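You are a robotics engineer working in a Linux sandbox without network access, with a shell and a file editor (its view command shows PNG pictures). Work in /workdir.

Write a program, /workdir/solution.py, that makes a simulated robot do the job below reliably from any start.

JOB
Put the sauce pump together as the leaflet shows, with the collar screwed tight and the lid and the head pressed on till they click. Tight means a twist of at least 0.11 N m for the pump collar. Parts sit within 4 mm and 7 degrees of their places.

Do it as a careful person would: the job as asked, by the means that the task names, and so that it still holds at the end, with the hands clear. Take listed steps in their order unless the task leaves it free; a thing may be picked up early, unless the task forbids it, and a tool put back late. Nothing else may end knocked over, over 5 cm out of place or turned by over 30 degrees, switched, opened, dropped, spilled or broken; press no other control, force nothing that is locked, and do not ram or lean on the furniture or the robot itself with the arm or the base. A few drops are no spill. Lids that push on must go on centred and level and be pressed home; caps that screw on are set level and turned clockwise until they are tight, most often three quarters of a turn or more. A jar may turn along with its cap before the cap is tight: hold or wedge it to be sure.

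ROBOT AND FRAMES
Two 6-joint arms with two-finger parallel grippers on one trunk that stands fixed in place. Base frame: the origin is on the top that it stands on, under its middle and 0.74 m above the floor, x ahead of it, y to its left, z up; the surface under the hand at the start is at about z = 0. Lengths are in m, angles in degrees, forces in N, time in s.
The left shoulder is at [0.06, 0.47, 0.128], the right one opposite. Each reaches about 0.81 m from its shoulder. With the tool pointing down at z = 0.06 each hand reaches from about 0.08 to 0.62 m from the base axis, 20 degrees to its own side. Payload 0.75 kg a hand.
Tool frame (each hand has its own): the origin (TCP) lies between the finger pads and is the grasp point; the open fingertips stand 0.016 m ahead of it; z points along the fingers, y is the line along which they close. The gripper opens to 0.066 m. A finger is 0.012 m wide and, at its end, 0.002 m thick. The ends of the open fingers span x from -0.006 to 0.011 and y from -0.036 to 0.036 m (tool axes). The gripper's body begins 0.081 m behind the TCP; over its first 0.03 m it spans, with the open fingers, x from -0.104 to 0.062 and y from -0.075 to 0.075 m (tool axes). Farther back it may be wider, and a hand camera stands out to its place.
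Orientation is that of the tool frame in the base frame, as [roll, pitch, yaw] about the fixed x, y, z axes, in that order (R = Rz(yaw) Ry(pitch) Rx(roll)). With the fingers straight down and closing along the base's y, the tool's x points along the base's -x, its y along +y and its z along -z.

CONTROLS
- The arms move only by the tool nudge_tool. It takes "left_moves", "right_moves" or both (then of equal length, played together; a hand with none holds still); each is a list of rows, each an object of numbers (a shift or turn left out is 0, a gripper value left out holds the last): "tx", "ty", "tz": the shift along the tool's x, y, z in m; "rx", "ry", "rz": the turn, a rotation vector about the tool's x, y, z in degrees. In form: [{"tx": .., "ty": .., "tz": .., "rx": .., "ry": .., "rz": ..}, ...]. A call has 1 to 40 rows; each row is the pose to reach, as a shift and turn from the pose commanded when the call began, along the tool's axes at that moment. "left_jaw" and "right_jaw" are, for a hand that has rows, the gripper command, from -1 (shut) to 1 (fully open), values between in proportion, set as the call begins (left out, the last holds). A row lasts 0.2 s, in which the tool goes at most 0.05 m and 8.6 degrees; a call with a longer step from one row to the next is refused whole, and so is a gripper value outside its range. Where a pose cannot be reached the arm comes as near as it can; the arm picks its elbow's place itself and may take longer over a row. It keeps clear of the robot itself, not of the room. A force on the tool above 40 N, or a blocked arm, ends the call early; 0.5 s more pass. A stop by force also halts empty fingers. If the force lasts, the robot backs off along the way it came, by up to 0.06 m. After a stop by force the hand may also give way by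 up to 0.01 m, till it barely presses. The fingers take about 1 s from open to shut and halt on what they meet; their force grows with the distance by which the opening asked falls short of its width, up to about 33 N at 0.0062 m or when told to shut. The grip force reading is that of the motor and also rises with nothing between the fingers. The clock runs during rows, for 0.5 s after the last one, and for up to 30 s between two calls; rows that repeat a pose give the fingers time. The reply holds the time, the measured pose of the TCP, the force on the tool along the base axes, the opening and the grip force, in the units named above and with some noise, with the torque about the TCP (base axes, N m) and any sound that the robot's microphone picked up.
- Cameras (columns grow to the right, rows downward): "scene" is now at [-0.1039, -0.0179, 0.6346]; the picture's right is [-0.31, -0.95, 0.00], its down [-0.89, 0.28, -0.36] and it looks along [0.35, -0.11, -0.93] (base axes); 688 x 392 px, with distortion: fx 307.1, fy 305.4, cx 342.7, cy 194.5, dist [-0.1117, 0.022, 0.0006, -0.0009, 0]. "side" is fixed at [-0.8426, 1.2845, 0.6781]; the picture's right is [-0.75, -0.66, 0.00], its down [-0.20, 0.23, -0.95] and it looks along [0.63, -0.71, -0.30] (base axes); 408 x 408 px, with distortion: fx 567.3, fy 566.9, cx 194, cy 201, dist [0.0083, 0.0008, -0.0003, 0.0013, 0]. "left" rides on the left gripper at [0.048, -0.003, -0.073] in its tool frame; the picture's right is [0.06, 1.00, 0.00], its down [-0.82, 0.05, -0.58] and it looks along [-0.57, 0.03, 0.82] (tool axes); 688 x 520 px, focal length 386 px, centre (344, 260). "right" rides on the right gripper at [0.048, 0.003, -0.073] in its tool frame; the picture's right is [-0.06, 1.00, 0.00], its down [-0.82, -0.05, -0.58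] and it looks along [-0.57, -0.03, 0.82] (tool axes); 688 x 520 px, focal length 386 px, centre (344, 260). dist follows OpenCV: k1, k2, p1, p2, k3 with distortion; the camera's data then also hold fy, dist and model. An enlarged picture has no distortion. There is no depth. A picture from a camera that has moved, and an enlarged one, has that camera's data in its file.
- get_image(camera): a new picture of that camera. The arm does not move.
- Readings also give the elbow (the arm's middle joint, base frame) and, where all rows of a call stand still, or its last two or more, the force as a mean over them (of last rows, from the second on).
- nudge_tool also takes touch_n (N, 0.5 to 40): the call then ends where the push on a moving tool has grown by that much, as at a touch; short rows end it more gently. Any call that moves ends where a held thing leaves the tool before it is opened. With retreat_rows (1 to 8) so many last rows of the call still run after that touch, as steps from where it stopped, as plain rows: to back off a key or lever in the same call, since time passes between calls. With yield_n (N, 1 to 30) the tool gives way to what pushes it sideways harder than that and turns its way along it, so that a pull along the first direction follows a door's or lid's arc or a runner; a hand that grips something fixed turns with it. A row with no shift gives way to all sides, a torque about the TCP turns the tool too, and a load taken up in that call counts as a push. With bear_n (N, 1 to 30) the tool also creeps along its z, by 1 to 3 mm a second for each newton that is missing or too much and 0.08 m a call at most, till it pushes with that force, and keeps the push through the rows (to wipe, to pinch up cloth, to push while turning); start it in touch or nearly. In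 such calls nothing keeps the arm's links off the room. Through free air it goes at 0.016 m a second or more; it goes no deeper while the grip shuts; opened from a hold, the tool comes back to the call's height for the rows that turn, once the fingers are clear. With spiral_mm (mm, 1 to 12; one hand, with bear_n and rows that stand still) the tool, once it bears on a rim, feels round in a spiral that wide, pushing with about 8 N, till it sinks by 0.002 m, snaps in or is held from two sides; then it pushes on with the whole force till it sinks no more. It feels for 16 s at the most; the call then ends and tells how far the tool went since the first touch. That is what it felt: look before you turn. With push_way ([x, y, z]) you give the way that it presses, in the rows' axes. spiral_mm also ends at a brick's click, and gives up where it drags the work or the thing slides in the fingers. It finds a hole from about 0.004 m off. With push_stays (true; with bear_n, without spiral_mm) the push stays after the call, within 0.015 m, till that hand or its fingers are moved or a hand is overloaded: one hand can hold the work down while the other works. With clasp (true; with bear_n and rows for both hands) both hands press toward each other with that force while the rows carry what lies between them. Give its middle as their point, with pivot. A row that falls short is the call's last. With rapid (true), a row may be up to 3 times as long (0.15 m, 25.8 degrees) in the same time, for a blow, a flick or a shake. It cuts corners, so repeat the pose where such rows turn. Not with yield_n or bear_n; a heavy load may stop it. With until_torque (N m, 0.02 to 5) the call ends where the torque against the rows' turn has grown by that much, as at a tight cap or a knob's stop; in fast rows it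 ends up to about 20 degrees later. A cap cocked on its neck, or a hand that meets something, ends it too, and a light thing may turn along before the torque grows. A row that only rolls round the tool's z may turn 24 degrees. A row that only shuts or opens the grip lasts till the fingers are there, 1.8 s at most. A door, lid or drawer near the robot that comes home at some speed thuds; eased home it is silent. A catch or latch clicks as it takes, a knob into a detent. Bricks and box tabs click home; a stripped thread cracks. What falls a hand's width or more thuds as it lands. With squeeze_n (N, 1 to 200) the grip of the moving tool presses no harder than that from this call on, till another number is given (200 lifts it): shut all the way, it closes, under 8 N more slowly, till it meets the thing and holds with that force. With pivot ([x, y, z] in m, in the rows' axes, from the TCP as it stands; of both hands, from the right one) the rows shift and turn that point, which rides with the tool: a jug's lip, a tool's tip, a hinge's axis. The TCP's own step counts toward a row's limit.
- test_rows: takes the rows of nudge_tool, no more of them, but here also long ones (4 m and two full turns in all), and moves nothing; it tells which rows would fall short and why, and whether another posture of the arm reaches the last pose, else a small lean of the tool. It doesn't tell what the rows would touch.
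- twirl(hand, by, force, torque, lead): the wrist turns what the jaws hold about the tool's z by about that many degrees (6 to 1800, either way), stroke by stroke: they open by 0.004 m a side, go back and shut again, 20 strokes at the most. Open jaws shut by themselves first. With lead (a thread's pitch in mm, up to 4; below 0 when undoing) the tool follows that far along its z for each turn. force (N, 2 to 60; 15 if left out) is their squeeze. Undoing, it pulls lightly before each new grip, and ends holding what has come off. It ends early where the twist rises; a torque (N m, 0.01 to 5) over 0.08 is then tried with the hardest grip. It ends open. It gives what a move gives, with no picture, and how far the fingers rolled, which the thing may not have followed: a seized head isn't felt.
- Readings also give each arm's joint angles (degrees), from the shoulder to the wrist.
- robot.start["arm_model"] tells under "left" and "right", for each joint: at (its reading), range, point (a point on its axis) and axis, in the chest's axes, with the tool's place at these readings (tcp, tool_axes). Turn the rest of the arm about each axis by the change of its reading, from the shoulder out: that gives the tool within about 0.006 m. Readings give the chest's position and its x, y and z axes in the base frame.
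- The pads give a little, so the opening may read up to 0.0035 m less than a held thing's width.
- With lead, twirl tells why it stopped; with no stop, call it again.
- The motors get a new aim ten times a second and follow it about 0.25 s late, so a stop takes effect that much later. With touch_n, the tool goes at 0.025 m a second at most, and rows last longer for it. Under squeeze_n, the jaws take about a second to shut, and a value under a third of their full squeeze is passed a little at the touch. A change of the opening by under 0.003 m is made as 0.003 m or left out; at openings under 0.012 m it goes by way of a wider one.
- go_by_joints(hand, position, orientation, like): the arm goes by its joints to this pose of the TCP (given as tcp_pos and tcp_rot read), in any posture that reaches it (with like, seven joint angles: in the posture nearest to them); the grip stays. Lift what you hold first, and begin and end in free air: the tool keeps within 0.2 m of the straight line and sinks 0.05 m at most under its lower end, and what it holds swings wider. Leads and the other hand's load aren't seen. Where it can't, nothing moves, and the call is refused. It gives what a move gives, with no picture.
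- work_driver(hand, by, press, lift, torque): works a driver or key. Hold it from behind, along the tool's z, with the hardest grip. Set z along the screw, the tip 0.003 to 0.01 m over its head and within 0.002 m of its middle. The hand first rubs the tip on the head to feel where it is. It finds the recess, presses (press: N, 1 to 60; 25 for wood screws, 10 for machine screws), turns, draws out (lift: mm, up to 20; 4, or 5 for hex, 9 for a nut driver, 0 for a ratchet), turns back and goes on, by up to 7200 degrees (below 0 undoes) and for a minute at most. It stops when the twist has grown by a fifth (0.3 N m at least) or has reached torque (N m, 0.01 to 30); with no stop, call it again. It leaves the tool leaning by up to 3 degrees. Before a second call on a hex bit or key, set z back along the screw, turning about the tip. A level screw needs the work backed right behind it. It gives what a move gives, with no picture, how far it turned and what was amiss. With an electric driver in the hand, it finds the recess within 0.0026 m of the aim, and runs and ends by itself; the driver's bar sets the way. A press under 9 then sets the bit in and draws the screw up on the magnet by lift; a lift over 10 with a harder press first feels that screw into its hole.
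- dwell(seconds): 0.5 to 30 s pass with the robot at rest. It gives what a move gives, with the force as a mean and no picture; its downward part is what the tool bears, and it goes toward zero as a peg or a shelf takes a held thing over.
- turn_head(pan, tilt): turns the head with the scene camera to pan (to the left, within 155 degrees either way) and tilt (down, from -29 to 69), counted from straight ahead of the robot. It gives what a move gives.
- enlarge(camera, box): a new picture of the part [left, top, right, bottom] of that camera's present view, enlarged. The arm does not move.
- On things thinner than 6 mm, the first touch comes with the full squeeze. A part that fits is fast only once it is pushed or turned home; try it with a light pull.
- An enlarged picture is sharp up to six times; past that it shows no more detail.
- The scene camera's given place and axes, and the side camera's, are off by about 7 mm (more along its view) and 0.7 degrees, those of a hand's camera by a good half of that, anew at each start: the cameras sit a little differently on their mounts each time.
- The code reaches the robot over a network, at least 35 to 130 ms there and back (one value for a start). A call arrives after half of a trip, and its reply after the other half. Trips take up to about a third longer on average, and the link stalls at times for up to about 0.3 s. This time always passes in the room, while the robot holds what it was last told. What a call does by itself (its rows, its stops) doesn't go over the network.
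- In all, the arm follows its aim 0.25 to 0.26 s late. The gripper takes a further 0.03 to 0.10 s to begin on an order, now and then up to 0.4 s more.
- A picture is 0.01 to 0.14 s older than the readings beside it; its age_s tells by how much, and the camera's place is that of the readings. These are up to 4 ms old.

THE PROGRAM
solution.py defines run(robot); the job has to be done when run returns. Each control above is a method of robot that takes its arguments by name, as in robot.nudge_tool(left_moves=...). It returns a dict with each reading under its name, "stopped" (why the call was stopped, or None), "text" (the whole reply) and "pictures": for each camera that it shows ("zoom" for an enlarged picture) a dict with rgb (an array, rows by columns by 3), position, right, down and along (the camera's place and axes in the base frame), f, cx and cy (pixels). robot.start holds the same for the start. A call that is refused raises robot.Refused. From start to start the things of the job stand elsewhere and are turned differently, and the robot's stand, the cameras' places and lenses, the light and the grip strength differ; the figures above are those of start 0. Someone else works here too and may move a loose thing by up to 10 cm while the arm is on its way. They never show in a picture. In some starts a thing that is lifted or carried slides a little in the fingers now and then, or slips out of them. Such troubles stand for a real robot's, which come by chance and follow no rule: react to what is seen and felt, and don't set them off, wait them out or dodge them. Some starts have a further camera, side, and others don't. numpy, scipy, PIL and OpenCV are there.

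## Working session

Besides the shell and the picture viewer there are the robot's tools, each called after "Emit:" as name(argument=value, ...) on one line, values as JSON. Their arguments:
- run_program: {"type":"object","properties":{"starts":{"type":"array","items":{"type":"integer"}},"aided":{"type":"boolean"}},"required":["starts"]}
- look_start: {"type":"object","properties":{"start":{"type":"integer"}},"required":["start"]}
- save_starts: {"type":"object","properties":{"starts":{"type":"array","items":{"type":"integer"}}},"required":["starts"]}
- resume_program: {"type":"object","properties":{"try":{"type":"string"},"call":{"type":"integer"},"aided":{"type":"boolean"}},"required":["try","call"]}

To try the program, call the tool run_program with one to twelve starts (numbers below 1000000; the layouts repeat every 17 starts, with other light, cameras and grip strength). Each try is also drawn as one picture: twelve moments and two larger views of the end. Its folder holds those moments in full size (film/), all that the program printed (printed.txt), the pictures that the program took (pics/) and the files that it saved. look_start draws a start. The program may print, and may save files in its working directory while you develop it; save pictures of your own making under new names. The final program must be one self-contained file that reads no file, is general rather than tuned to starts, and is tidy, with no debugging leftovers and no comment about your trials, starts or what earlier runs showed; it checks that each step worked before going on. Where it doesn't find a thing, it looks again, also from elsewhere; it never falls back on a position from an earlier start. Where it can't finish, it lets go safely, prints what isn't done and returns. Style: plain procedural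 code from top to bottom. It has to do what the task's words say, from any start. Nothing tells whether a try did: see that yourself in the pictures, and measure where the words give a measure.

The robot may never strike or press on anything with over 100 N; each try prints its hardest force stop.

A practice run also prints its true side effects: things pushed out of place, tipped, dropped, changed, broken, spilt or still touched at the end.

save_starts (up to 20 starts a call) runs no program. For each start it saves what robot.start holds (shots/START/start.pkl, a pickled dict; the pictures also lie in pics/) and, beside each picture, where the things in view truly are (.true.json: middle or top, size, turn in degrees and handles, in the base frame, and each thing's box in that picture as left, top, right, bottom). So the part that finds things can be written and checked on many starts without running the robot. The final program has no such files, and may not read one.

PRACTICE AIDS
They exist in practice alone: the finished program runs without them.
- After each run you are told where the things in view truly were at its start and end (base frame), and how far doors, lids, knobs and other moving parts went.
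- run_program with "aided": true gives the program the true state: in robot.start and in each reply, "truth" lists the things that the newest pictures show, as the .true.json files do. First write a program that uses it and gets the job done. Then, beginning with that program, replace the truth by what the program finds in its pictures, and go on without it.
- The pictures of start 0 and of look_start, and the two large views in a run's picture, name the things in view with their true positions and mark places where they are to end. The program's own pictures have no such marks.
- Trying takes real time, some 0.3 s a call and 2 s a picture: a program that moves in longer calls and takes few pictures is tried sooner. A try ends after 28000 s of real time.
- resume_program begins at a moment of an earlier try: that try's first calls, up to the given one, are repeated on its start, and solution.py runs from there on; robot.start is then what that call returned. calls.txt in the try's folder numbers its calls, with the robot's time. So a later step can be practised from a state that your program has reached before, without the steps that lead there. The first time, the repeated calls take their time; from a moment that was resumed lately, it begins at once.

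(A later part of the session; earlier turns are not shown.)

```bash
cd /workdir && cat src/10_geometry.py src/20_arm.py
```

```text
# ---------------------------------------------------------------- poses

FRAMES = {'coil': (None, np.eye(4))}  # name -> (name of the parent or None, pose in the parent)


def pose(place=(0, 0, 0), axes=np.eye(3)):
    place, axes = np.asarray(place, float), np.asarray(axes, float)
    T = np.zeros(np.broadcast_shapes(place.shape[:-1], axes.shape[:-2]) + (4, 4))
    T[..., :3, :3], T[..., :3, 3], T[..., 3, 3] = axes, place, 1
    return T


def spin(axis, angle):
    """Rotations about the x (0), y (1) or z (2) axis."""
    R = np.zeros(np.shape(angle) + (3, 3))
    i, j = (axis + 1) % 3, (axis + 2) % 3
    R[..., axis, axis] = 1
    R[..., i, i] = R[..., j, j] = np.cos(angle)
    R[..., j, i], R[..., i, j] = np.sin(angle), -np.sin(angle)
    return R


def apply(T, points):
    points = np.asarray(points, float)
    return points @ np.swapaxes(T[..., :3, :3], -1, -2) + (T[..., None, :3, 3] if points.ndim > 1 else T[..., :3, 3])


def unit(v):
    return v / (norm(v, axis=-1, keepdims=True) + 1e-12)


def shifted(T, twist):
    return pose(T[:3, 3] + twist[:3], Rotation.from_rotvec(twist[3:]).as_matrix() @ T[:3, :3])


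def twist_between(A, B):
    return np.r_[B[:3, 3] - A[:3, 3], Rotation.from_matrix(B[:3, :3] @ A[:3, :3].T).as_rotvec()]


def lean(T):
    return np.arccos(np.clip(T[2, 2], -1, 1))


def grid(*axes):
    return [a.ravel() for a in np.meshgrid(*axes, indexing='ij')]


def world(name):
    return np.eye(4) if name is None else world(FRAMES[name][0]) @ FRAMES[name][1]


def put(name, T, parent=None):
    FRAMES[name] = parent, inv(world(parent)) @ T


def ancestry(name):
    return [] if name is None else [name] + ancestry(FRAMES[name][0])


# ---------------------------------------------------------------- shapes

def turned(*profile, at=(0, 0, 0)):
    """A solid of revolution from its outline in (radius, height), in mm."""
    return np.array(at) * MM, np.array(profile) * MM


def cup(outer, inner, height, at):
    return turned((0, 0), (outer, 0), (outer, height), (inner, height), (inner, 0.5), (0, 0.5), at=at)


def peg(radius, height, at):
    return turned((0, 0), (radius, 0), (radius, height - 1), (radius - 1, height), (0, height), at=at)


SOLIDS = {
    'pot': [turned((0, 0), (62.1, 0), (62.1, 12), (48, 18), (48, 118), (45, 118), (45, 18.6), (0, 18.6))],
    'lid': [turned((15, 14), (49, 14), (49, 0), (52.5, 0), (52.5, 18.2), (20, 18.2), (20, 40), (16.8, 40),
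                   (15.3, 38), (15, 14))],
    'barrel': [turned((0, 0), (12, 0), (14.6, 3), (14.6, 115.7), (19.5, 115.7), (19.5, 118.6), (14.5, 118.6),
                      (14.5, 130.3), (12.2, 130.3), (11, 128.8), (11, 5), (0, 5))],
    'ball': [turned(*[(6.5 * np.sin(a), -6.5 * np.cos(a)) for a in np.linspace(0, np.pi, 7)])],
    'spring': [turned((0, 0), (10.2, 0), (10.2, 75), (0, 75))],
    'plunger': [turned((0, 0), (8.8, 0), (10.5, 1.5), (10.5, 24.7), (8.8, 26.2), (6, 26.2), (6, 98.6), (4.6, 100),
                       (0, 100))],
    'collar': [turned((6.75, 32), (20.5, 32), (20.5, 0), (24.8, 0), (24.8, 34), (22.8, 36), (6.75, 36), (6.75, 32))],
    'head': [turned((0, 14), (6.5, 14), (6.5, 0), (10.8, 0), (10.8, 15.8), (19, 15.8), (19, 28), (15, 31), (0, 31))],
    'works board': [cup(19.5, 15.5, 25, (60, 40, 8)), peg(7, 25, (60, -40, 8)), cup(8.5, 5.5, 2, (-50, 40, 8)),
                    cup(15.7, 12.2, 18, (-50, -40, 8))],
    'cap board': [peg(5.3, 10, (-45, -42, 8))],
    'pole': [turned((0, -20), (57, -20), (57, 25), (28, 60), (24, 520), (0, 520))],
    'left base': [turned((0, 0), (112, 0), (112, 25), (75, 40), (75, 150), (0, 150))],
    'right base': [turned((0, 0), (112, 0), (112, 25), (75, 40), (75, 150), (0, 150))],
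}
BOXES = {  # lowest and highest corner
    'works board': np.array([(-110, -80, 0), (110, 80, 8)]) * MM,
    'cap board': np.array([(-125, -80, 0), (125, 80, 8)]) * MM,
    'leaflet': np.array([(0, -210, 0), (2, 210, 297)]) * MM,
}
BOARDS = ('works board', 'cap board')
FIXED = ('pole', 'left base', 'right base')
SHAPES = list({**SOLIDS, **BOXES})
SPOUT = np.c_[np.interp(np.arange(11), [0, 8, 10], [21, 57.6, 63.9]), np.zeros(11),
              np.interp(np.arange(11), [0, 8, 10], [21.9, 20.9, 9])] * MM
SPOUT_RADIUS = 4.4 * MM
COIL = np.linspace(-5.5, 5.5, 11 * 14)
HELIX = np.c_[9.45 * np.cos(2 * np.pi * COIL), 9.45 * np.sin(2 * np.pi * COIL),
              np.interp(COIL, [-5.5, -4.5, 4.5, 5.5], [1.1, 2.6, 72.4, 73.9])] * MM


def skin(name):
    """Points that cover the outside of a thing."""
    if name in BOXES:
        return np.c_[tuple(grid(*[np.linspace(a, b, 2 + int((b - a) / 0.04)) for a, b in BOXES[name].T]))]
    points = [SPOUT] if name == 'head' else []
    at, profile = SOLIDS[name][0]
    for a, b in zip(profile, profile[1:]):
        for r, z in np.linspace(a, b, 2 + int(norm(b - a) / 0.02)) if b[1] > a[1] else ():
            angle = np.linspace(0, 2 * np.pi, 6 + int(r / 0.004), endpoint=False)
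            points.append(np.c_[r * np.cos(angle), r * np.sin(angle), np.full(len(angle), z)])
    return np.vstack(points)


SKIN = {name: skin(name) for name in SHAPES}
MIDDLE = {name: (SKIN[name].min(0) + SKIN[name].max(0)) / 2 for name in SHAPES}
SIZE = {name: norm(SKIN[name] - MIDDLE[name], axis=1).max() for name in SHAPES}


def present(skip=()):
    return [name for name in SHAPES if name in FRAMES and name not in skip]


def family(name):
    """The things that a frame carries, with itself if it is a thing."""
    return [other for other in present() if name in ancestry(other)]


def solid_distance(profile, P):
    """Signed distance of points from a solid of revolution."""
    a, d = profile[:-1], np.diff(profile, axis=0)
    r, z = np.hypot(P[:, :1], P[:, 1:2]) - a[:, 0], P[:, 2:] - a[:, 1]
    t = np.clip((r * d[:, 0] + z * d[:, 1]) / (d * d).sum(1), 0, 1)
    crossed = ((z >= 0) != (z >= d[:, 1])) & (r < z * d[:, 0] / (d[:, 1] + 1e-12))
    return np.hypot(r - t * d[:, 0], z - t * d[:, 1]).min(1) * (1 - 2 * (crossed.sum(1) % 2))


def thing_distance(name, P):
    """Signed distance of points from a thing, both in its own frame; the slab of a board is left out."""
    distance = np.full(len(P), 1.0)
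    for at, profile in SOLIDS.get(name, ()):
        distance = np.minimum(distance, solid_distance(profile, P - at))
    if name == 'head':
        distance = np.minimum(distance, cdist(P, SPOUT).min(1) - SPOUT_RADIUS)
    return box_distance(BOXES[name], P) if name == 'leaflet' else distance


def box_distance(box, P):
    out = np.maximum(box[0] - P, P - box[1])
    return norm(out.clip(0), axis=-1) + out.max(-1).clip(None, 0)


def floor_distance(P):
    """Distance of points from the table and the boards on it."""
    distance = P[..., 2]
    for name in set(BOARDS) & set(FRAMES):
        distance = np.minimum(distance, box_distance(BOXES[name], apply(inv(world(name)), P)))
    return distance


def solid_hides(profile, P, eye):
    (r0, z0), (r1, z1) = profile[:-1].T, profile[1:].T
    flat, d = np.abs(z1 - z0) < 1e-6, eye - P
    with np.errstate(all='ignore'):
        t = (z0 - P[:, 2:]) / d[:, 2:]
        r = np.hypot(P[:, :1] + t * d[:, :1], P[:, 1:2] + t * d[:, 1:2])
        hit = flat & (t > 1e-4) & (t < 1) & ((r - r0) * (r - r1) < 0)
        slope = (r1 - r0) / (z1 - z0)
        m, n = r0 + slope * (P[:, 2:] - z0), slope * d[:, 2:]
        a, b, c = ((u[:, :2] * v[:, :2]).sum(1, keepdims=True) - w for u, v, w in
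                   ((d, d, n * n), (P, d, m * n), (P, P, m * m)))
        for sign in (1, -1):
            t = (sign * np.sqrt(b * b - a * c) - b) / a
            z = P[:, 2:] + t * d[:, 2:]
            hit |= ~flat & (t > 1e-4) & (t < 1) & ((z - z0) * (z - z1) < 0)
    return hit.any(1)


def box_hides(box, P, eye):
    t = (box[:, None] - P) / (eye - P + 1e-12)
    return t.min(0).max(1).clip(0) < t.max(0).min(1).clip(None, 1)


def line_distance(centres, P, eye):
    """Distance of each centre (last axis) from the lines between the points and the eye."""
    d, c = P - eye, centres - eye
    length2, dot = (d * d).sum(-1)[..., None], d @ np.swapaxes(c, -1, -2)
    t = np.clip(dot / length2, 0, 1)
    return np.sqrt(np.abs((c * c).sum(-1)[..., None, :] - 2 * t * dot + t * t * length2))


def hidden(P, eye, skip=(), arms=None):
    """Which points a thing or an arm hides from the eye; by default the arms are taken as they are now."""
    out = np.zeros(len(P), bool)
    for name in present(skip):
        T = world(name)
        near = ~out & (line_distance(apply(T, MIDDLE[name][None]), P, eye)[:, 0] < SIZE[name] + 0.005)
        if near.any():
            local, source = apply(inv(T), P[near]), apply(inv(T), eye)
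            hits = [solid_hides(profile, local - at, source - at) for at, profile in SOLIDS.get(name, ())]
            if name in BOXES:
                hits.append(box_hides(BOXES[name], local, source))
            if name == 'head':
                hits.append((line_distance(SPOUT, local, source) < SPOUT_RADIUS).any(1))
            out[near] = np.any(hits, 0)
    for centres, radii in arms or [arm_now(hand) for hand in ARMS if hand not in skip]:
        radii = np.where(norm(centres - eye, axis=1) < radii + 0.012, 0, radii + 0.0015)
        out[~out] = (line_distance(centres, P[~out], eye) < radii).any(1)
    return out


# ---------------------------------------------------------------- arm model

SIDE = {'left': 1, 'right': -1}
OTHER = {'left': 'right', 'right': 'left'}
LOWEST = np.array([-150, -60, 29, -168, 20, -168]) * DEG
HIGHEST = np.array([150, 66, 165, 168, 122, 168]) * DEG
FULL_WIDTH = 0.066
ARMS = {}  # hand -> joints, opening, and what is known of the errors of its readings


def finger_spheres():
    rows = []
    for z in (13.5, 9.5, 5, 0, -5.5, -12, -19, -27, -36, -48, -66):
        back, radius = min(15.7 - z, 70), max(2.3, 4.1 - 0.2 * z)
        rows += [(x, radius, z, radius) for x in np.linspace(radius - 1.5 - 0.22 * back, 9.5 + 0.25 * back - radius, 3)]
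    return np.array(rows) * MM


FINGER = finger_spheres()
PALM = np.array([(x, y, -91, 22) for x in (-12, 12) for y in (-58, -29, 0, 29, 58)] +
                [(-80, 0, -116, 32), (-45, 0, -115, 20), (51, 0, -76, 15), (0, 0, -125, 36), (0, 0, -162, 36)]) * MM
FINGER_COUNT = 2 * len(FINGER)


def shoulder_of(hand):
    return [0.06, 0.47 * SIDE[hand], 0.128] + ARMS[hand]['errors'][6:9]


def links(hand, q):
    """The bend of the upper arm, the elbow, the wrist and the pose of the tool."""
    upper = spin(2, q[..., 0]) @ spin(1, q[..., 1])
    lower = upper @ spin(1, q[..., 2])
    axes = lower @ spin(2, q[..., 3]) @ spin(1, q[..., 4]) @ spin(2, q[..., 5])
    bend = shoulder_of(hand) + 0.3 * upper[..., 2]
    elbow = bend + 0.06 * upper[..., 0]
    wrist = elbow + 0.3 * lower[..., 2]
    return bend, elbow, wrist, pose(wrist + 0.2 * axes[..., 2], axes)


def forward(hand, q):
    return links(hand, np.asarray(q))[3]


def inverse(hand, T):
    """The joints for poses of the tool, with the elbow up and the wrist unflipped; past their range if out of reach."""
    d = T[..., :3, 3] - 0.2 * T[..., :3, 2] - shoulder_of(hand)
    span, upper = norm(d, axis=-1), np.hypot(0.06, 0.3)
    waist, slope = np.arctan2(d[..., 1], d[..., 0]), np.arccos(d[..., 2] / span)
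    shoulder = slope - np.arccos(np.clip((upper ** 2 + span ** 2 - 0.09) / (2 * upper * span), -1, 1)) - np.arctan2(0.06, 0.3)
    forearm = slope + np.arccos(np.clip((0.09 + span ** 2 - upper ** 2) / (0.6 * span), -1, 1))
    M = np.swapaxes(spin(2, waist) @ spin(1, forearm), -1, -2) @ T[..., :3, :3]
    return np.stack([waist, shoulder, forearm - shoulder, np.arctan2(M[..., 1, 2], M[..., 0, 2]),
                     np.arccos(M[..., 2, 2].clip(-1, 1)), np.arctan2(M[..., 2, 1], -M[..., 2, 0])], -1)


def jacobian(hand, q):
    T = forward(hand, q)
    return np.array([twist_between(T, forward(hand, q + 1e-6 * e)) for e in np.eye(6)]).T / 1e-6


def joint_margin(q):
    return np.minimum(q - LOWEST, HIGHEST - q).min(-1)


def hand_spheres(width):
    finger = FINGER + [0, width / 2, 0, 0]
    return np.vstack([finger, finger * [1, -1, 1, 1], PALM])


def arm_spheres(hand, q, width, tool=None):
    """Centres and radii of spheres that fill the fingers, the palm and the links, in that order."""
    bend, elbow, wrist, T = links(hand, q)
    own = hand_spheres(width)
    forearm = [elbow + t * (wrist - elbow) for t in np.linspace(0, 1, 7)]
    upper = [bend + t * (shoulder_of(hand) - bend) for t in (0, 0.2, 0.4)]
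    centres = np.concatenate([apply(T if tool is None else tool, own[:, :3]), np.stack(forearm + upper, -2)], -2)
    return centres, np.r_[own[:, 3], np.full(7, 0.045), np.full(3, 0.03)]


def arm_now(hand):
    return arm_spheres(hand, ARMS[hand]['q'], ARMS[hand]['width'], world(hand))
```

```bash
cd /workdir && cat src/30_vision.py src/40_find.py
```

```text
# ---------------------------------------------------------------- fitting shapes to pictures

FINGER_LINES = np.array([[(9.28, 33, 15.6), (-0.8, 33, 15.68)], [(-0.8, 33, 15.68), (-10.2, 33, -40)],
                         [(9.28, 33, 15.6), (19.16, 33, -25)], [(9.28, 34.3, 15.6), (19.5, 44.84, -25)]]) * MM


def solid_edges(at, profile, eye, spacing):
    eye, steps = eye - at, np.diff(profile, axis=0)
    normals = unit(steps[:, ::-1] * [1, -1])
    rows = []
    for i, (r, z) in enumerate(profile[:-1]):
        step = max(spacing * norm(eye - z * UP), MM)
        if r > 0:
            angle = np.linspace(0, 2 * np.pi, max(8, int(2 * np.pi * r / step)), endpoint=False)
            n = unit(normals[i] + normals[i - 1])
            rows.append(np.broadcast_arrays(angle, r, 0, z, 0, 1, 0, n[0], 0, n[1]))
        n, count = normals[i], int(norm(steps[i] * [1, norm(eye[:2]) / norm(eye)]) / step)
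        cosine = (n @ profile[i] - n[1] * eye[2]) / (n[0] * norm(eye[:2]) + 1e-9)
        if n[0] > 0.2 and abs(cosine) < 1 and count:
            t = (np.arange(count) + 0.5) / count
            for sign in (1, -1):
                angle = np.arctan2(eye[1], eye[0]) + sign * np.arccos(cosine)
                rows.append(np.broadcast_arrays(angle, r + t * steps[i, 0], 0, z + t * steps[i, 1],
                                                steps[i, 0], 0, steps[i, 1], n[0], 0, n[1]))
    rows = np.hstack(rows).T
    out = rows[:, 1:].reshape(-1, 3, 3) @ spin(2, -rows[:, 0])
    out[:, 0] += at
    return out


def wire_edges(line, radius, eye):
    middle, along = (line[1:] + line[:-1]) / 2, np.diff(line, axis=0)
    side = unit(np.cross(along, eye - middle))
    return np.vstack([np.stack([middle + s * radius * side, along, 3 * s * side], 1) for s in (1, -1)])


def line_edges(lines, middle, step):
    rows = []
    for a, b in lines:
        points = np.linspace(a, b, int(norm(b - a) / step) + 2)[1:-1]
        rows.append(np.stack(np.broadcast_arrays(points, b - a, np.sign((a + b) / 2 - middle)), 1))
    return np.vstack(rows)


def ball_edges(sight):
    """The silhouette of the shiny ball and, while it lies on the table, the horizon that it mirrors."""
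    angle = np.linspace(0, 2 * np.pi, 40, endpoint=False)
    level = np.c_[np.cos(angle), np.sin(angle), 0 * angle]
    across = unit(np.cross(sight, (0.3, 0.5, 0.1)))
    curves = [level[:, :2] @ [across, np.cross(sight, across)]]
    if FRAMES['ball'][0] is None:
        curves.append(unit(level + sight))
    return np.vstack([np.stack([6.5 * MM * n, np.roll(n, 1, 0) - np.roll(n, -1, 0), n], 1) for n in curves])


def edges(name, eye, spacing):
    """Place, direction and outward normal of points on the creases and the silhouette of a thing, an angle apart."""
    step = max(spacing * norm(eye), MM)
    if name in SIDE:
        return line_edges(np.vstack([FINGER_LINES, FINGER_LINES * [1, -1, 1]]), 0, step)
    if name == 'spring':
        return wire_edges(apply(world('coil'), HELIX), 0.7 * MM, eye)
    if name == 'ball':
        return ball_edges(unit(eye))
    rows = [solid_edges(at, profile, eye, spacing) for at, profile in SOLIDS.get(name, ())]
    if name == 'head':
        rows.append(wire_edges(np.linspace(SPOUT[:-1], SPOUT[1:], 3, False, axis=1).reshape(-1, 3), SPOUT_RADIUS, eye))
    if name in BOXES:
        corners = np.c_[tuple(grid(*BOXES[name].T))]
        lines = [(corners[i], corners[i | bit]) for i in range(8) for bit in (1, 2, 4) if not i & bit]
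        rows.append(line_edges(lines, BOXES[name].mean(0), 2 * step))
    return np.vstack(rows)


def make_view(rgb, f, centre, camera):
    smooth = cv2.GaussianBlur(16 * np.sqrt(rgb.astype(np.float32) + 6), (0, 0), 1.0)
    gx, gy = (cv2.Sobel(smooth, cv2.CV_32F, dx, 1 - dx, ksize=1, scale=0.5) for dx in (1, 0))
    xx, xy, yy = (cv2.transform(a * b, np.ones((1, 3))) for a, b in ((gx, gx), (gx, gy), (gy, gy)))
    power = xx + yy
    floor = 14 * max(1.0, float(np.median(power[::4, ::4])))
    way = (cv2.phase(xx - yy, 2 * xy) * (24 / np.pi)).astype(np.uint8) % 48
    return dict(rgb=rgb, f=f, centre=np.array(centre) - 0.5, camera=camera, smooth=smooth, way=way,
                strength=power / (power + floor), size=np.array(rgb.shape[1::-1]))


def view_of(picture, camera):
    return make_view(picture['rgb'], picture['f'], (picture['cx'], picture['cy']), camera)


def project(view, P):
    local = apply(inv(world(view['camera'])), P)
    return view['f'] * local[..., :2] / local[..., 2:].clip(0.01) + view['centre']


def unproject(view, pixels, height):
    """Where the rays through the pixels come down to a height."""
    T = world(view['camera'])
    rays = np.c_[(pixels - view['centre']) / view['f'], np.ones(len(pixels))] @ T[:3, :3].T
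    return T[:3, 3] + rays * (height - T[2, 3]) / rays[:, 2:].clip(None, -0.02)


def outline(view, name, spacing=6, alone=False):
    """The edge points of a thing that should show in the view: places, pixels and pixel normals."""
    T, eye = world(name), world(view['camera'])[:3, 3]
    rows = edges(name, apply(inv(T), eye), spacing / view['f']) @ T[:3, :3].T
    P = rows[:, 0] + T[:3, 3]
    pixels = project(view, P)
    shown = np.all((pixels > 3) & (pixels < view['size'] - 4), 1)
    if name not in SIDE:
        skip = (set(FRAMES) - {name} if alone else set()) | {'spring', 'ball'}
        shown[shown] = ~hidden((P + 0.0003 * rows[:, 2])[shown], eye, skip, view.get('arms'))
    along = unit(project(view, P + 1e-4 * unit(rows[:, 1])) - pixels)
    return P[shown], pixels[shown], along[shown, ::-1] * [1, -1]


def sensitivity(view, name, P, free):
    """How the pixels of points on a thing move when the free frames move by their doubt."""
    T = world(view['camera'])
    local = apply(inv(T), P)
    A = view['f'] / local[:, 2:, None] * (T[:3, :2].T - local[:, :2, None] / local[:, 2:, None] * T[:3, 2])
    blocks = []
    for frame, doubt in free.items():
        sign = (frame in ancestry(name)) - (frame in ancestry(view['camera']))
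        blocks.append(sign * np.dstack([A, np.cross((P - world(frame)[:3, 3])[:, None], A)]) @ doubt)
    return np.dstack(blocks)


def window(image, corner, size, shrink):
    """A part of an image, shrunk, with zeros where it passes the border."""
    part = cv2.warpAffine(image, np.c_[np.eye(2), -corner], [int(s * shrink) for s in size], flags=cv2.INTER_NEAREST)
    return cv2.resize(part, [int(s) for s in size], interpolation=cv2.INTER_AREA) if shrink > 1 else part


def edge_maps(view, corner, size, shrink):
    """For each of twelve directions, how much edge runs across it in a window of the view."""
    way, strength = (window(view[key], corner, size * shrink, 1) for key in ('way', 'strength'))
    gain = np.cos((np.arange(256) + 0.5) * np.pi / 48 - np.arange(12)[:, None] * np.pi / 12) ** 24 - 0.12
    return [cv2.resize(cv2.LUT(way, g) * strength, [int(s) for s in size], interpolation=cv2.INTER_AREA)
            for g in gain.astype(np.float32)]


def soften(maps, blur):
    return np.sqrt(np.stack([cv2.GaussianBlur(m, (0, 0), blur) for m in maps]).clip(0) + 0.005)


def direction_of(normals):
    return np.round(np.arctan2(normals[:, 1], normals[:, 0]) * 12 / np.pi).astype(int) % 12


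def search(view, pixels, normals, J):
    """The step, in units of doubt, that lays the points best on edges; found from coarse to fine."""
    pick = RNG.permutation(len(pixels))[:200]
    pixels, ways, J = pixels[pick], direction_of(normals[pick]), J[pick].reshape(-1, J.shape[2])
    _, spread, basis = np.linalg.svd(J / np.sqrt(len(pick)), full_matrices=False)
    if spread[0] < 2:
        return np.zeros(J.shape[1])
    spread, basis = spread[spread > 0.5], basis[spread > 0.5]
    corner = (pixels.min(0) - 4 * spread[0] - 8).clip(-8).astype(int)
    size = (np.minimum(pixels.max(0) + 4 * spread[0], view['size']) + 8 - corner).astype(int) // 2
    maps, moves = edge_maps(view, corner, size, 2), (basis @ J.T).astype(np.float32)
    blur = max(1.6, spread[0] / 10)
    steps = RNG.normal(size=(3000, len(spread))) * 1.3 * (spread > blur)
    steps[0] = 0
    while True:
        soft = soften(maps, blur / 2)
        at = (pixels - corner + 0.5).astype(np.float32) + (steps.astype(np.float32) @ moves).reshape(len(steps), -1, 2)
        column, row = (at / 2).astype(np.int32).clip(0, size - 1).transpose(2, 0, 1)
        score = soft[ways, row, column].mean(1)
        best = steps[np.argsort(0.004 * (steps ** 2).sum(1) - score / score.max())[:30]]
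        if blur < 1.5:
            return best[0] @ basis
        jitter = RNG.normal(size=(900, len(spread))) * np.minimum(0.8 * blur / spread, 0.5)
        jitter[::30] = 0
        steps, blur = np.repeat(best, 30, 0) + jitter, 0.65 * blur


def edge_offsets(view, pixels, normals, reach):
    """Offsets of the edges met along each point's normal, and how much each is to be believed."""
    s = np.arange(-reach - 1, reach + 1.25, 0.5)
    strips = []
    for side in (-2, 0, 2):
        at = pixels[:, None] + side * normals[:, None, ::-1] * [1, -1] + s[:, None] * normals[:, None]
        strips.append(cv2.remap(view['smooth'], at.astype(np.float32), None, cv2.INTER_LINEAR, None, cv2.BORDER_REPLICATE))
    mean = sum(strips) / 3
    slope = norm(mean[:, 2:] - mean[:, :-2], axis=2)
    askew = norm(strips[0] - strips[2], axis=2)[:, 2:-2] / 4
    left, middle, right = slope[:, :-2], slope[:, 1:-1], slope[:, 2:]
    offset = s[2:-2] + 0.25 * np.clip((left - right) / np.minimum(left - 2 * middle + right, -1e-6), -1, 1)
    peak = (middle >= left) & (middle > right) & (middle > 1.2)
    return offset, peak * middle ** 2 / (middle ** 2 + 12 + 6 * askew ** 2)


def model(view, names, free):
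    rows = [(name, *outline(view, name)) for name in names]
    return (np.vstack([row[2] for row in rows]), np.vstack([row[3] for row in rows]),
            np.vstack([sensitivity(view, name, P, free) for name, P, _, _ in rows]))


def refine(models, tolerance, pull, information):
    """One round of robust least squares on (view, pixels, normals, sensitivity); gives step, information, matches."""
    found = [edge_offsets(view, pixels, normals, int(3 * tolerance + 1)) for view, pixels, normals, _ in models]
    offset, belief = (np.vstack(column) for column in zip(*found))
    J = np.vstack([np.einsum('ij,ijk->ik', normals, J) for _, _, normals, J in models])
    step = np.zeros(J.shape[1])
    for _ in range(6):
        weight = belief * np.exp(-0.5 * ((offset - (J @ step)[:, None]) / tolerance) ** 2)
        weight /= (weight.sum(1, keepdims=True) + 0.15) * (2 * tolerance) ** 2
        total = information + J.T @ (J * weight.sum(1, keepdims=True))
        step = np.linalg.solve(total, J.T @ (weight * offset).sum(1) + pull)
    match = (belief * np.exp(-0.5 * ((offset - (J @ step)[:, None]) / 1.2) ** 2)).max(1)
    return step, total, [part.mean() for part in np.split(match, np.cumsum([len(m[1]) for m in models])[:-1])]


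def fit(views, groups, doubts, information=None):
    """Moves frames till the groups of things lie on their edges in all views.

    doubts gives for each frame that may move how far off it may be, as (mm, degrees) along and about its
    parent's axes; information is what an earlier fit of the same frames has left. The result tells for each view
    and group what share of its edges was found (NaN if it is out of sight), and the information that is left now.
    """
    free = {name: np.kron(np.eye(2), world(FRAMES[name][0])[:3, :3]) * np.r_[np.ones(3) * mm * MM, np.ones(3) * deg * DEG]
            for name, (mm, deg) in sorted(doubts.items(), key=lambda item: len(ancestry(item[0])))}
    start = {name: FRAMES[name] for name in free}

    def move_to(x):
        for name, step in zip(free, x.reshape(-1, 6)):
            FRAMES[name] = start[name]
            put(name, shifted(world(name), free[name] @ step), start[name][0])
        return x

    x = np.zeros(6 * len(free))
    prior = information = np.eye(len(x)) if information is None else information
    quality, pairs = np.full((len(views), len(groups)), np.nan), []
    for i, j in np.ndindex(quality.shape):
        pixels, normals, J = model(views[i], groups[j], free)
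        if len(pixels) < 15:
            continue
        before, root, total = x, np.linalg.cholesky(inv(information)), information
        x, quality[i, j] = move_to(x + root @ search(views[i], pixels, normals, J @ root)), 0
        for tolerance in (2.5, 1.4):
            found = views[i], *model(views[i], groups[j], free)
            if len(found[1]):
                step, total, (quality[i, j],) = refine([found], tolerance, information @ (before - x), information)
                x = move_to(x + step)
        if quality[i, j] > 0.2:
            information, pairs = total, pairs + [(i, j)]
        else:
            x = move_to(before)
    for tolerance in (1.1, 0.7):
        models = {(i, j): (views[i], *model(views[i], groups[j], free)) for i, j in pairs}
        models = {pair: found for pair, found in models.items() if len(found[1])}
        if models:
            step, information, quality[tuple(zip(*models))] = refine(list(models.values()), tolerance, -prior @ x, prior)
            x = move_to(x + step)
    return quality, information


# ---------------------------------------------------------------- finding things

COLOUR = {'leaflet': 'white', 'works board': 'grey', 'cap board': 'grey', 'pot': 'white', 'lid': 'black',
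          'collar': 'brown', 'head': 'brown', 'barrel': 'white', 'plunger': 'red or white', 'spring': 'glint', 'ball': 'sparkle'}
FLAT = ('leaflet', *BOARDS, 'pot')
WALL = 0.61
LIKE_ENOUGH = 0.25
LIKE_FROM_NEAR = 0.33
MISSED = {}  # part -> the place where it was believed to be and was not


def back_wall():
    return world('leaflet')[0, 3] + 0.19 if 'leaflet' in FRAMES else 0.6


def ramp(value, zero, one):
    return np.clip((value - zero) / (one - zero), 0, 1)


def colour_maps(view):
    """How well each pixel suits each colour, judged against the wood of the table around it."""
    if 'colours' not in view:
        red, green, blue = cv2.split(np.log(cv2.GaussianBlur(view['rgb'], (0, 0), 1.0).astype(np.float32) + 8))
        warm, yellow = red - green, green - blue
        wood = (warm > 0.1) & (yellow > 0.2) & (green > np.log(50))
        wood[0, 0] = True
        warm, yellow = warm - np.median(warm[wood]), yellow - np.median(yellow[wood])
        wood = (wood & (np.abs(warm) < 0.09) & (np.abs(yellow) < 0.12)).astype(np.float32)
        total, weight = (cv2.GaussianBlur(cv2.resize(m, (64, 48), interpolation=cv2.INTER_AREA), (0, 0), 3)
                         for m in (green * wood, wood))
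        light = green - cv2.resize((total + 1e-3 * total.mean()) / (weight + 1e-3 * weight.mean() + 1e-12), view['size'])
        plain = ramp(warm + yellow, -0.2, -0.4) * view['rgb'].any(2)
        corners = np.sqrt(cv2.cornerMinEigenVal(cv2.cvtColor(view['smooth'], cv2.COLOR_RGB2GRAY), 5).clip(0))
        table, patches = np.zeros_like(wood), cv2.findNonZero(cv2.erode(wood, np.ones((7, 7))))
        if patches is not None:
            cv2.fillConvexPoly(table, cv2.convexHull(patches), 1)
        white = plain * ramp(light, -0.15, 0.15)
        view['colours'] = {
            'white': white, 'red or white': np.maximum(white, ramp(warm, 0.35, 0.6)),
            'black': plain * ramp(light, -0.6, -0.9), 'grey': plain * ramp(light, 0.15, -0.05) * ramp(light, -1.0, -0.7),
            'brown': ramp(warm, 0.02, 0.12) * ramp(warm, 0.6, 0.4) * ramp(light, -0.2, -0.45),
            'glint': ramp(corners, 2, 6), 'sparkle': ramp(corners, 3, 8), 'table': table}
    return view['colours']


def colour_of(view, name):
    """How well each pixel suits a thing or what it carries."""
    return np.max([colour_maps(view)[COLOUR[other]] for other in [name, *family(name)]], 0)


def resting_axes(name):
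    """The ways in which a thing can lie or stand."""
    yaw, flip = spin(2, np.arange(0, 360, 12) * DEG), spin(1, np.array([0, np.pi]))
    side = yaw @ spin(1, np.pi / 2)
    return {'leaflet': spin(2, np.arange(-16, 17, 4) * DEG) @ spin(1, 30 * DEG),
            'works board': spin(2, np.arange(0, 360, 5) * DEG), 'cap board': spin(2, np.arange(0, 360, 5) * DEG),
            'pot': flip[:1], 'ball': flip[:1], 'lid': flip, 'spring': [flip[0], *side[:15]],
            'collar': [*flip, *side[::2], *yaw[::5] @ spin(1, 14 * DEG)],
            'barrel': [flip[0], *side, *yaw[::2] @ spin(1, 70 * DEG)], 'plunger': [flip[0], *side],
            'head': [*yaw, *yaw @ flip[1], *side @ spin(2, 78 * DEG), *side @ spin(2, -78 * DEG)]}[name]


def rest_on_ray(view, name, axes, pixel):
    """The pose of a thing that rests on the table or a board with its middle seen at the pixel."""
    points = (SKIN[name] - MIDDLE[name]) @ axes.T
    height = 0.008 * (name == 'leaflet') - points[:, 2].min()
    place = unproject(view, pixel[None], height + 0.008)[0]
    if name in FLAT or floor_distance(place * [1, 1, 0] + 0.009 * UP) > 0.002:
        place = unproject(view, pixel[None], height)[0]
    return pose(place - axes @ MIDDLE[name], axes)


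def open_ground(view, name):
    """Where the view shows table that no known thing covers, on a coarse grid of pixels."""
    pixels = np.c_[tuple(grid(*[np.arange(2, n, 5) for n in view['size']]))]
    P = unproject(view, pixels, 0.0095)
    far = 1.5 if name == 'leaflet' else back_wall() - 0.02
    free = (np.abs(P[:, 1]) < np.where(P[:, 0] < 0.1, 0.36, WALL - 0.03)) & (P[:, 0] > -0.2) & (P[:, 0] < far)
    free[free] = ~hidden(P[free], world(view['camera'])[:3, 3], () if name == 'ball' else BOARDS)
    if name in FLAT:
        free &= floor_distance(P) > 0.005
    if name in MISSED and view['camera'] == 'scene camera':
        free &= norm((P - MISSED[name])[:, :2], axis=1) > SIZE[name]
    free = cv2.erode(free.reshape(len(np.unique(pixels[:, 0])), -1).T.astype(np.float32), np.ones((3, 3)))
    free = cv2.resize(free, view['size'], interpolation=cv2.INTER_NEAREST)
    return free * colour_maps(view)['table'] if view['camera'] == 'scene camera' and name != 'leaflet' else free


def colour_peaks(view, name, colour, count):
    """The pixels around which there is most of the colour, and the size of the thing there in pixels."""
    T = world(view['camera'])
    blur = SIZE[name] * view['f'] / T[2, 3] / 2.5
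    shrink = max(1, int(blur / 2))
    amount = cv2.GaussianBlur(window(colour, np.zeros(2), view['size'] // shrink, shrink), (0, 0), blur / shrink)
    rows, columns = np.nonzero((amount == cv2.dilate(amount, np.ones((9, 9)))) & (amount > max(0.03, 0.2 * amount.max())))
    pixels = (np.c_[columns, rows][np.argsort(-amount[rows, columns])[:count]] + 0.5) * shrink
    return zip(pixels, SIZE[name] * view['f'] / (apply(inv(T), unproject(view, pixels, 0.02))[:, 2]))


def guesses(view, name, colour):
    """Scored poses from sliding the outline, in every resting way, about each peak of the colour."""
    found = []
    for peak, radius in colour_peaks(view, name, colour, 6):
        shrink, reach = max(2, int(radius / 16)), 16
        half = int(1.6 * radius / shrink) + reach + 2
        corner, size = (peak - half * shrink).astype(int), np.array([2 * half] * 2)
        maps = np.concatenate([soften(edge_maps(view, corner, size, shrink), 0.8), [window(colour, corner, size, shrink)]])
        slides = np.lib.stride_tricks.sliding_window_view(maps, (2 * reach + 1,) * 2, (1, 2))

        def mean_over(planes, pixels):
            column, row = (((pixels - corner) / shrink).astype(int) - reach).clip(0, slides.shape[1] - 1).T
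            return slides[planes, row, column].mean(0)

        for axes in resting_axes(name):
            put(name, rest_on_ray(view, name, axes, peak))
            _, pixels, normals = outline(view, name, radius / 10, alone=True)
            if len(pixels) > 10:
                inside = project(view, apply(world(name), MIDDLE[name] + 0.8 * (SKIN[name] - MIDDLE[name])))
                score = 2 * mean_over(direction_of(normals), pixels) + mean_over(12, inside)
                offset = (np.array(np.unravel_index(score.argmax(), score.shape))[::-1] - reach) * shrink
                found.append((score.max(), rest_on_ray(view, name, axes, peak + offset)))
    return [T for _, T in sorted(found, key=lambda guess: -guess[0])]


def likeness(view, name, quality, colour):
    """The share of edges found, marked down where the colour is wrong or much of the thing is hidden."""
    shown = len(outline(view, name)[0]) / (len(outline(view, name, alone=True)[0]) + 1)
    column, row = project(view, apply(world(name), MIDDLE[name] + 0.7 * (SKIN[name] - MIDDLE[name]))).astype(int).clip(
        0, view['size'] - 1).T
    return np.nan_to_num(quality) * ramp(shown, 0, 0.7) * ramp(colour[row, column].mean(), -0.1, 0.3)


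def lower_to_floor(view, name):
    """Slides a thing along its line of sight till it rests on the table or, if it is small, on a board."""
    T = world(name)
    ray = unit(apply(T, MIDDLE[name]) - world(view['camera'])[:3, 3])
    for _ in range(3):
        P = apply(T, SKIN[name])
        T = pose(ray * (P[:, 2] - 0.008 * (name == 'leaflet') if name in FLAT else floor_distance(P)).min()) @ T
    put(name, T)


def best_fit(view, name, poses, doubt, colour):
    """Fits a thing from each of the poses and keeps the best; gives its likeness."""
    results = [(0, pose())]
    for T in poses:
        put(name, T)
        quality = fit([view], [family(name)], {name: doubt})[0][0, 0]
        results.append((likeness(view, name, quality, colour), world(name)))
    score, T = max(results, key=lambda result: result[0])
    put(name, T)
    return score


def find(view, name):
    """Searches the whole view for a thing, with what it carries, and tells whether it was found."""
    before, colour = dict(FRAMES), colour_of(view, name)
    carried = {other: FRAMES.pop(other) for other in family(name)[1:]}
    FRAMES.pop(name, None)
    colour = colour * open_ground(view, name)
    poses = guesses(view, name, colour)[:6]
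    FRAMES.update(carried)
    score = best_fit(view, name, poses, ((6, 6, 6), (0, 0, 2.5)) if name in FLAT else (3, 0 if name == 'ball' else 6), colour)
    if name == 'spring' and score:
        score = best_fit(view, name, world(name) @ pose(axes=spin(2, np.arange(8) * np.pi / 4)), (2, 4), colour)
    lower_to_floor(view, name)
    if name not in FLAT and score:
        score = best_fit(view, name, [world(name)], ((1, 1, 0.3), 0 if name == 'ball' else 3), colour)
    found = score >= (LIKE_ENOUGH if view['camera'] == 'scene camera' else LIKE_FROM_NEAR)
    if not found:
        del FRAMES[name]
        FRAMES.update(before)
    return found


def forget(name):
    MISSED[name] = apply(world(name), MIDDLE[name])
    del FRAMES[name]
```

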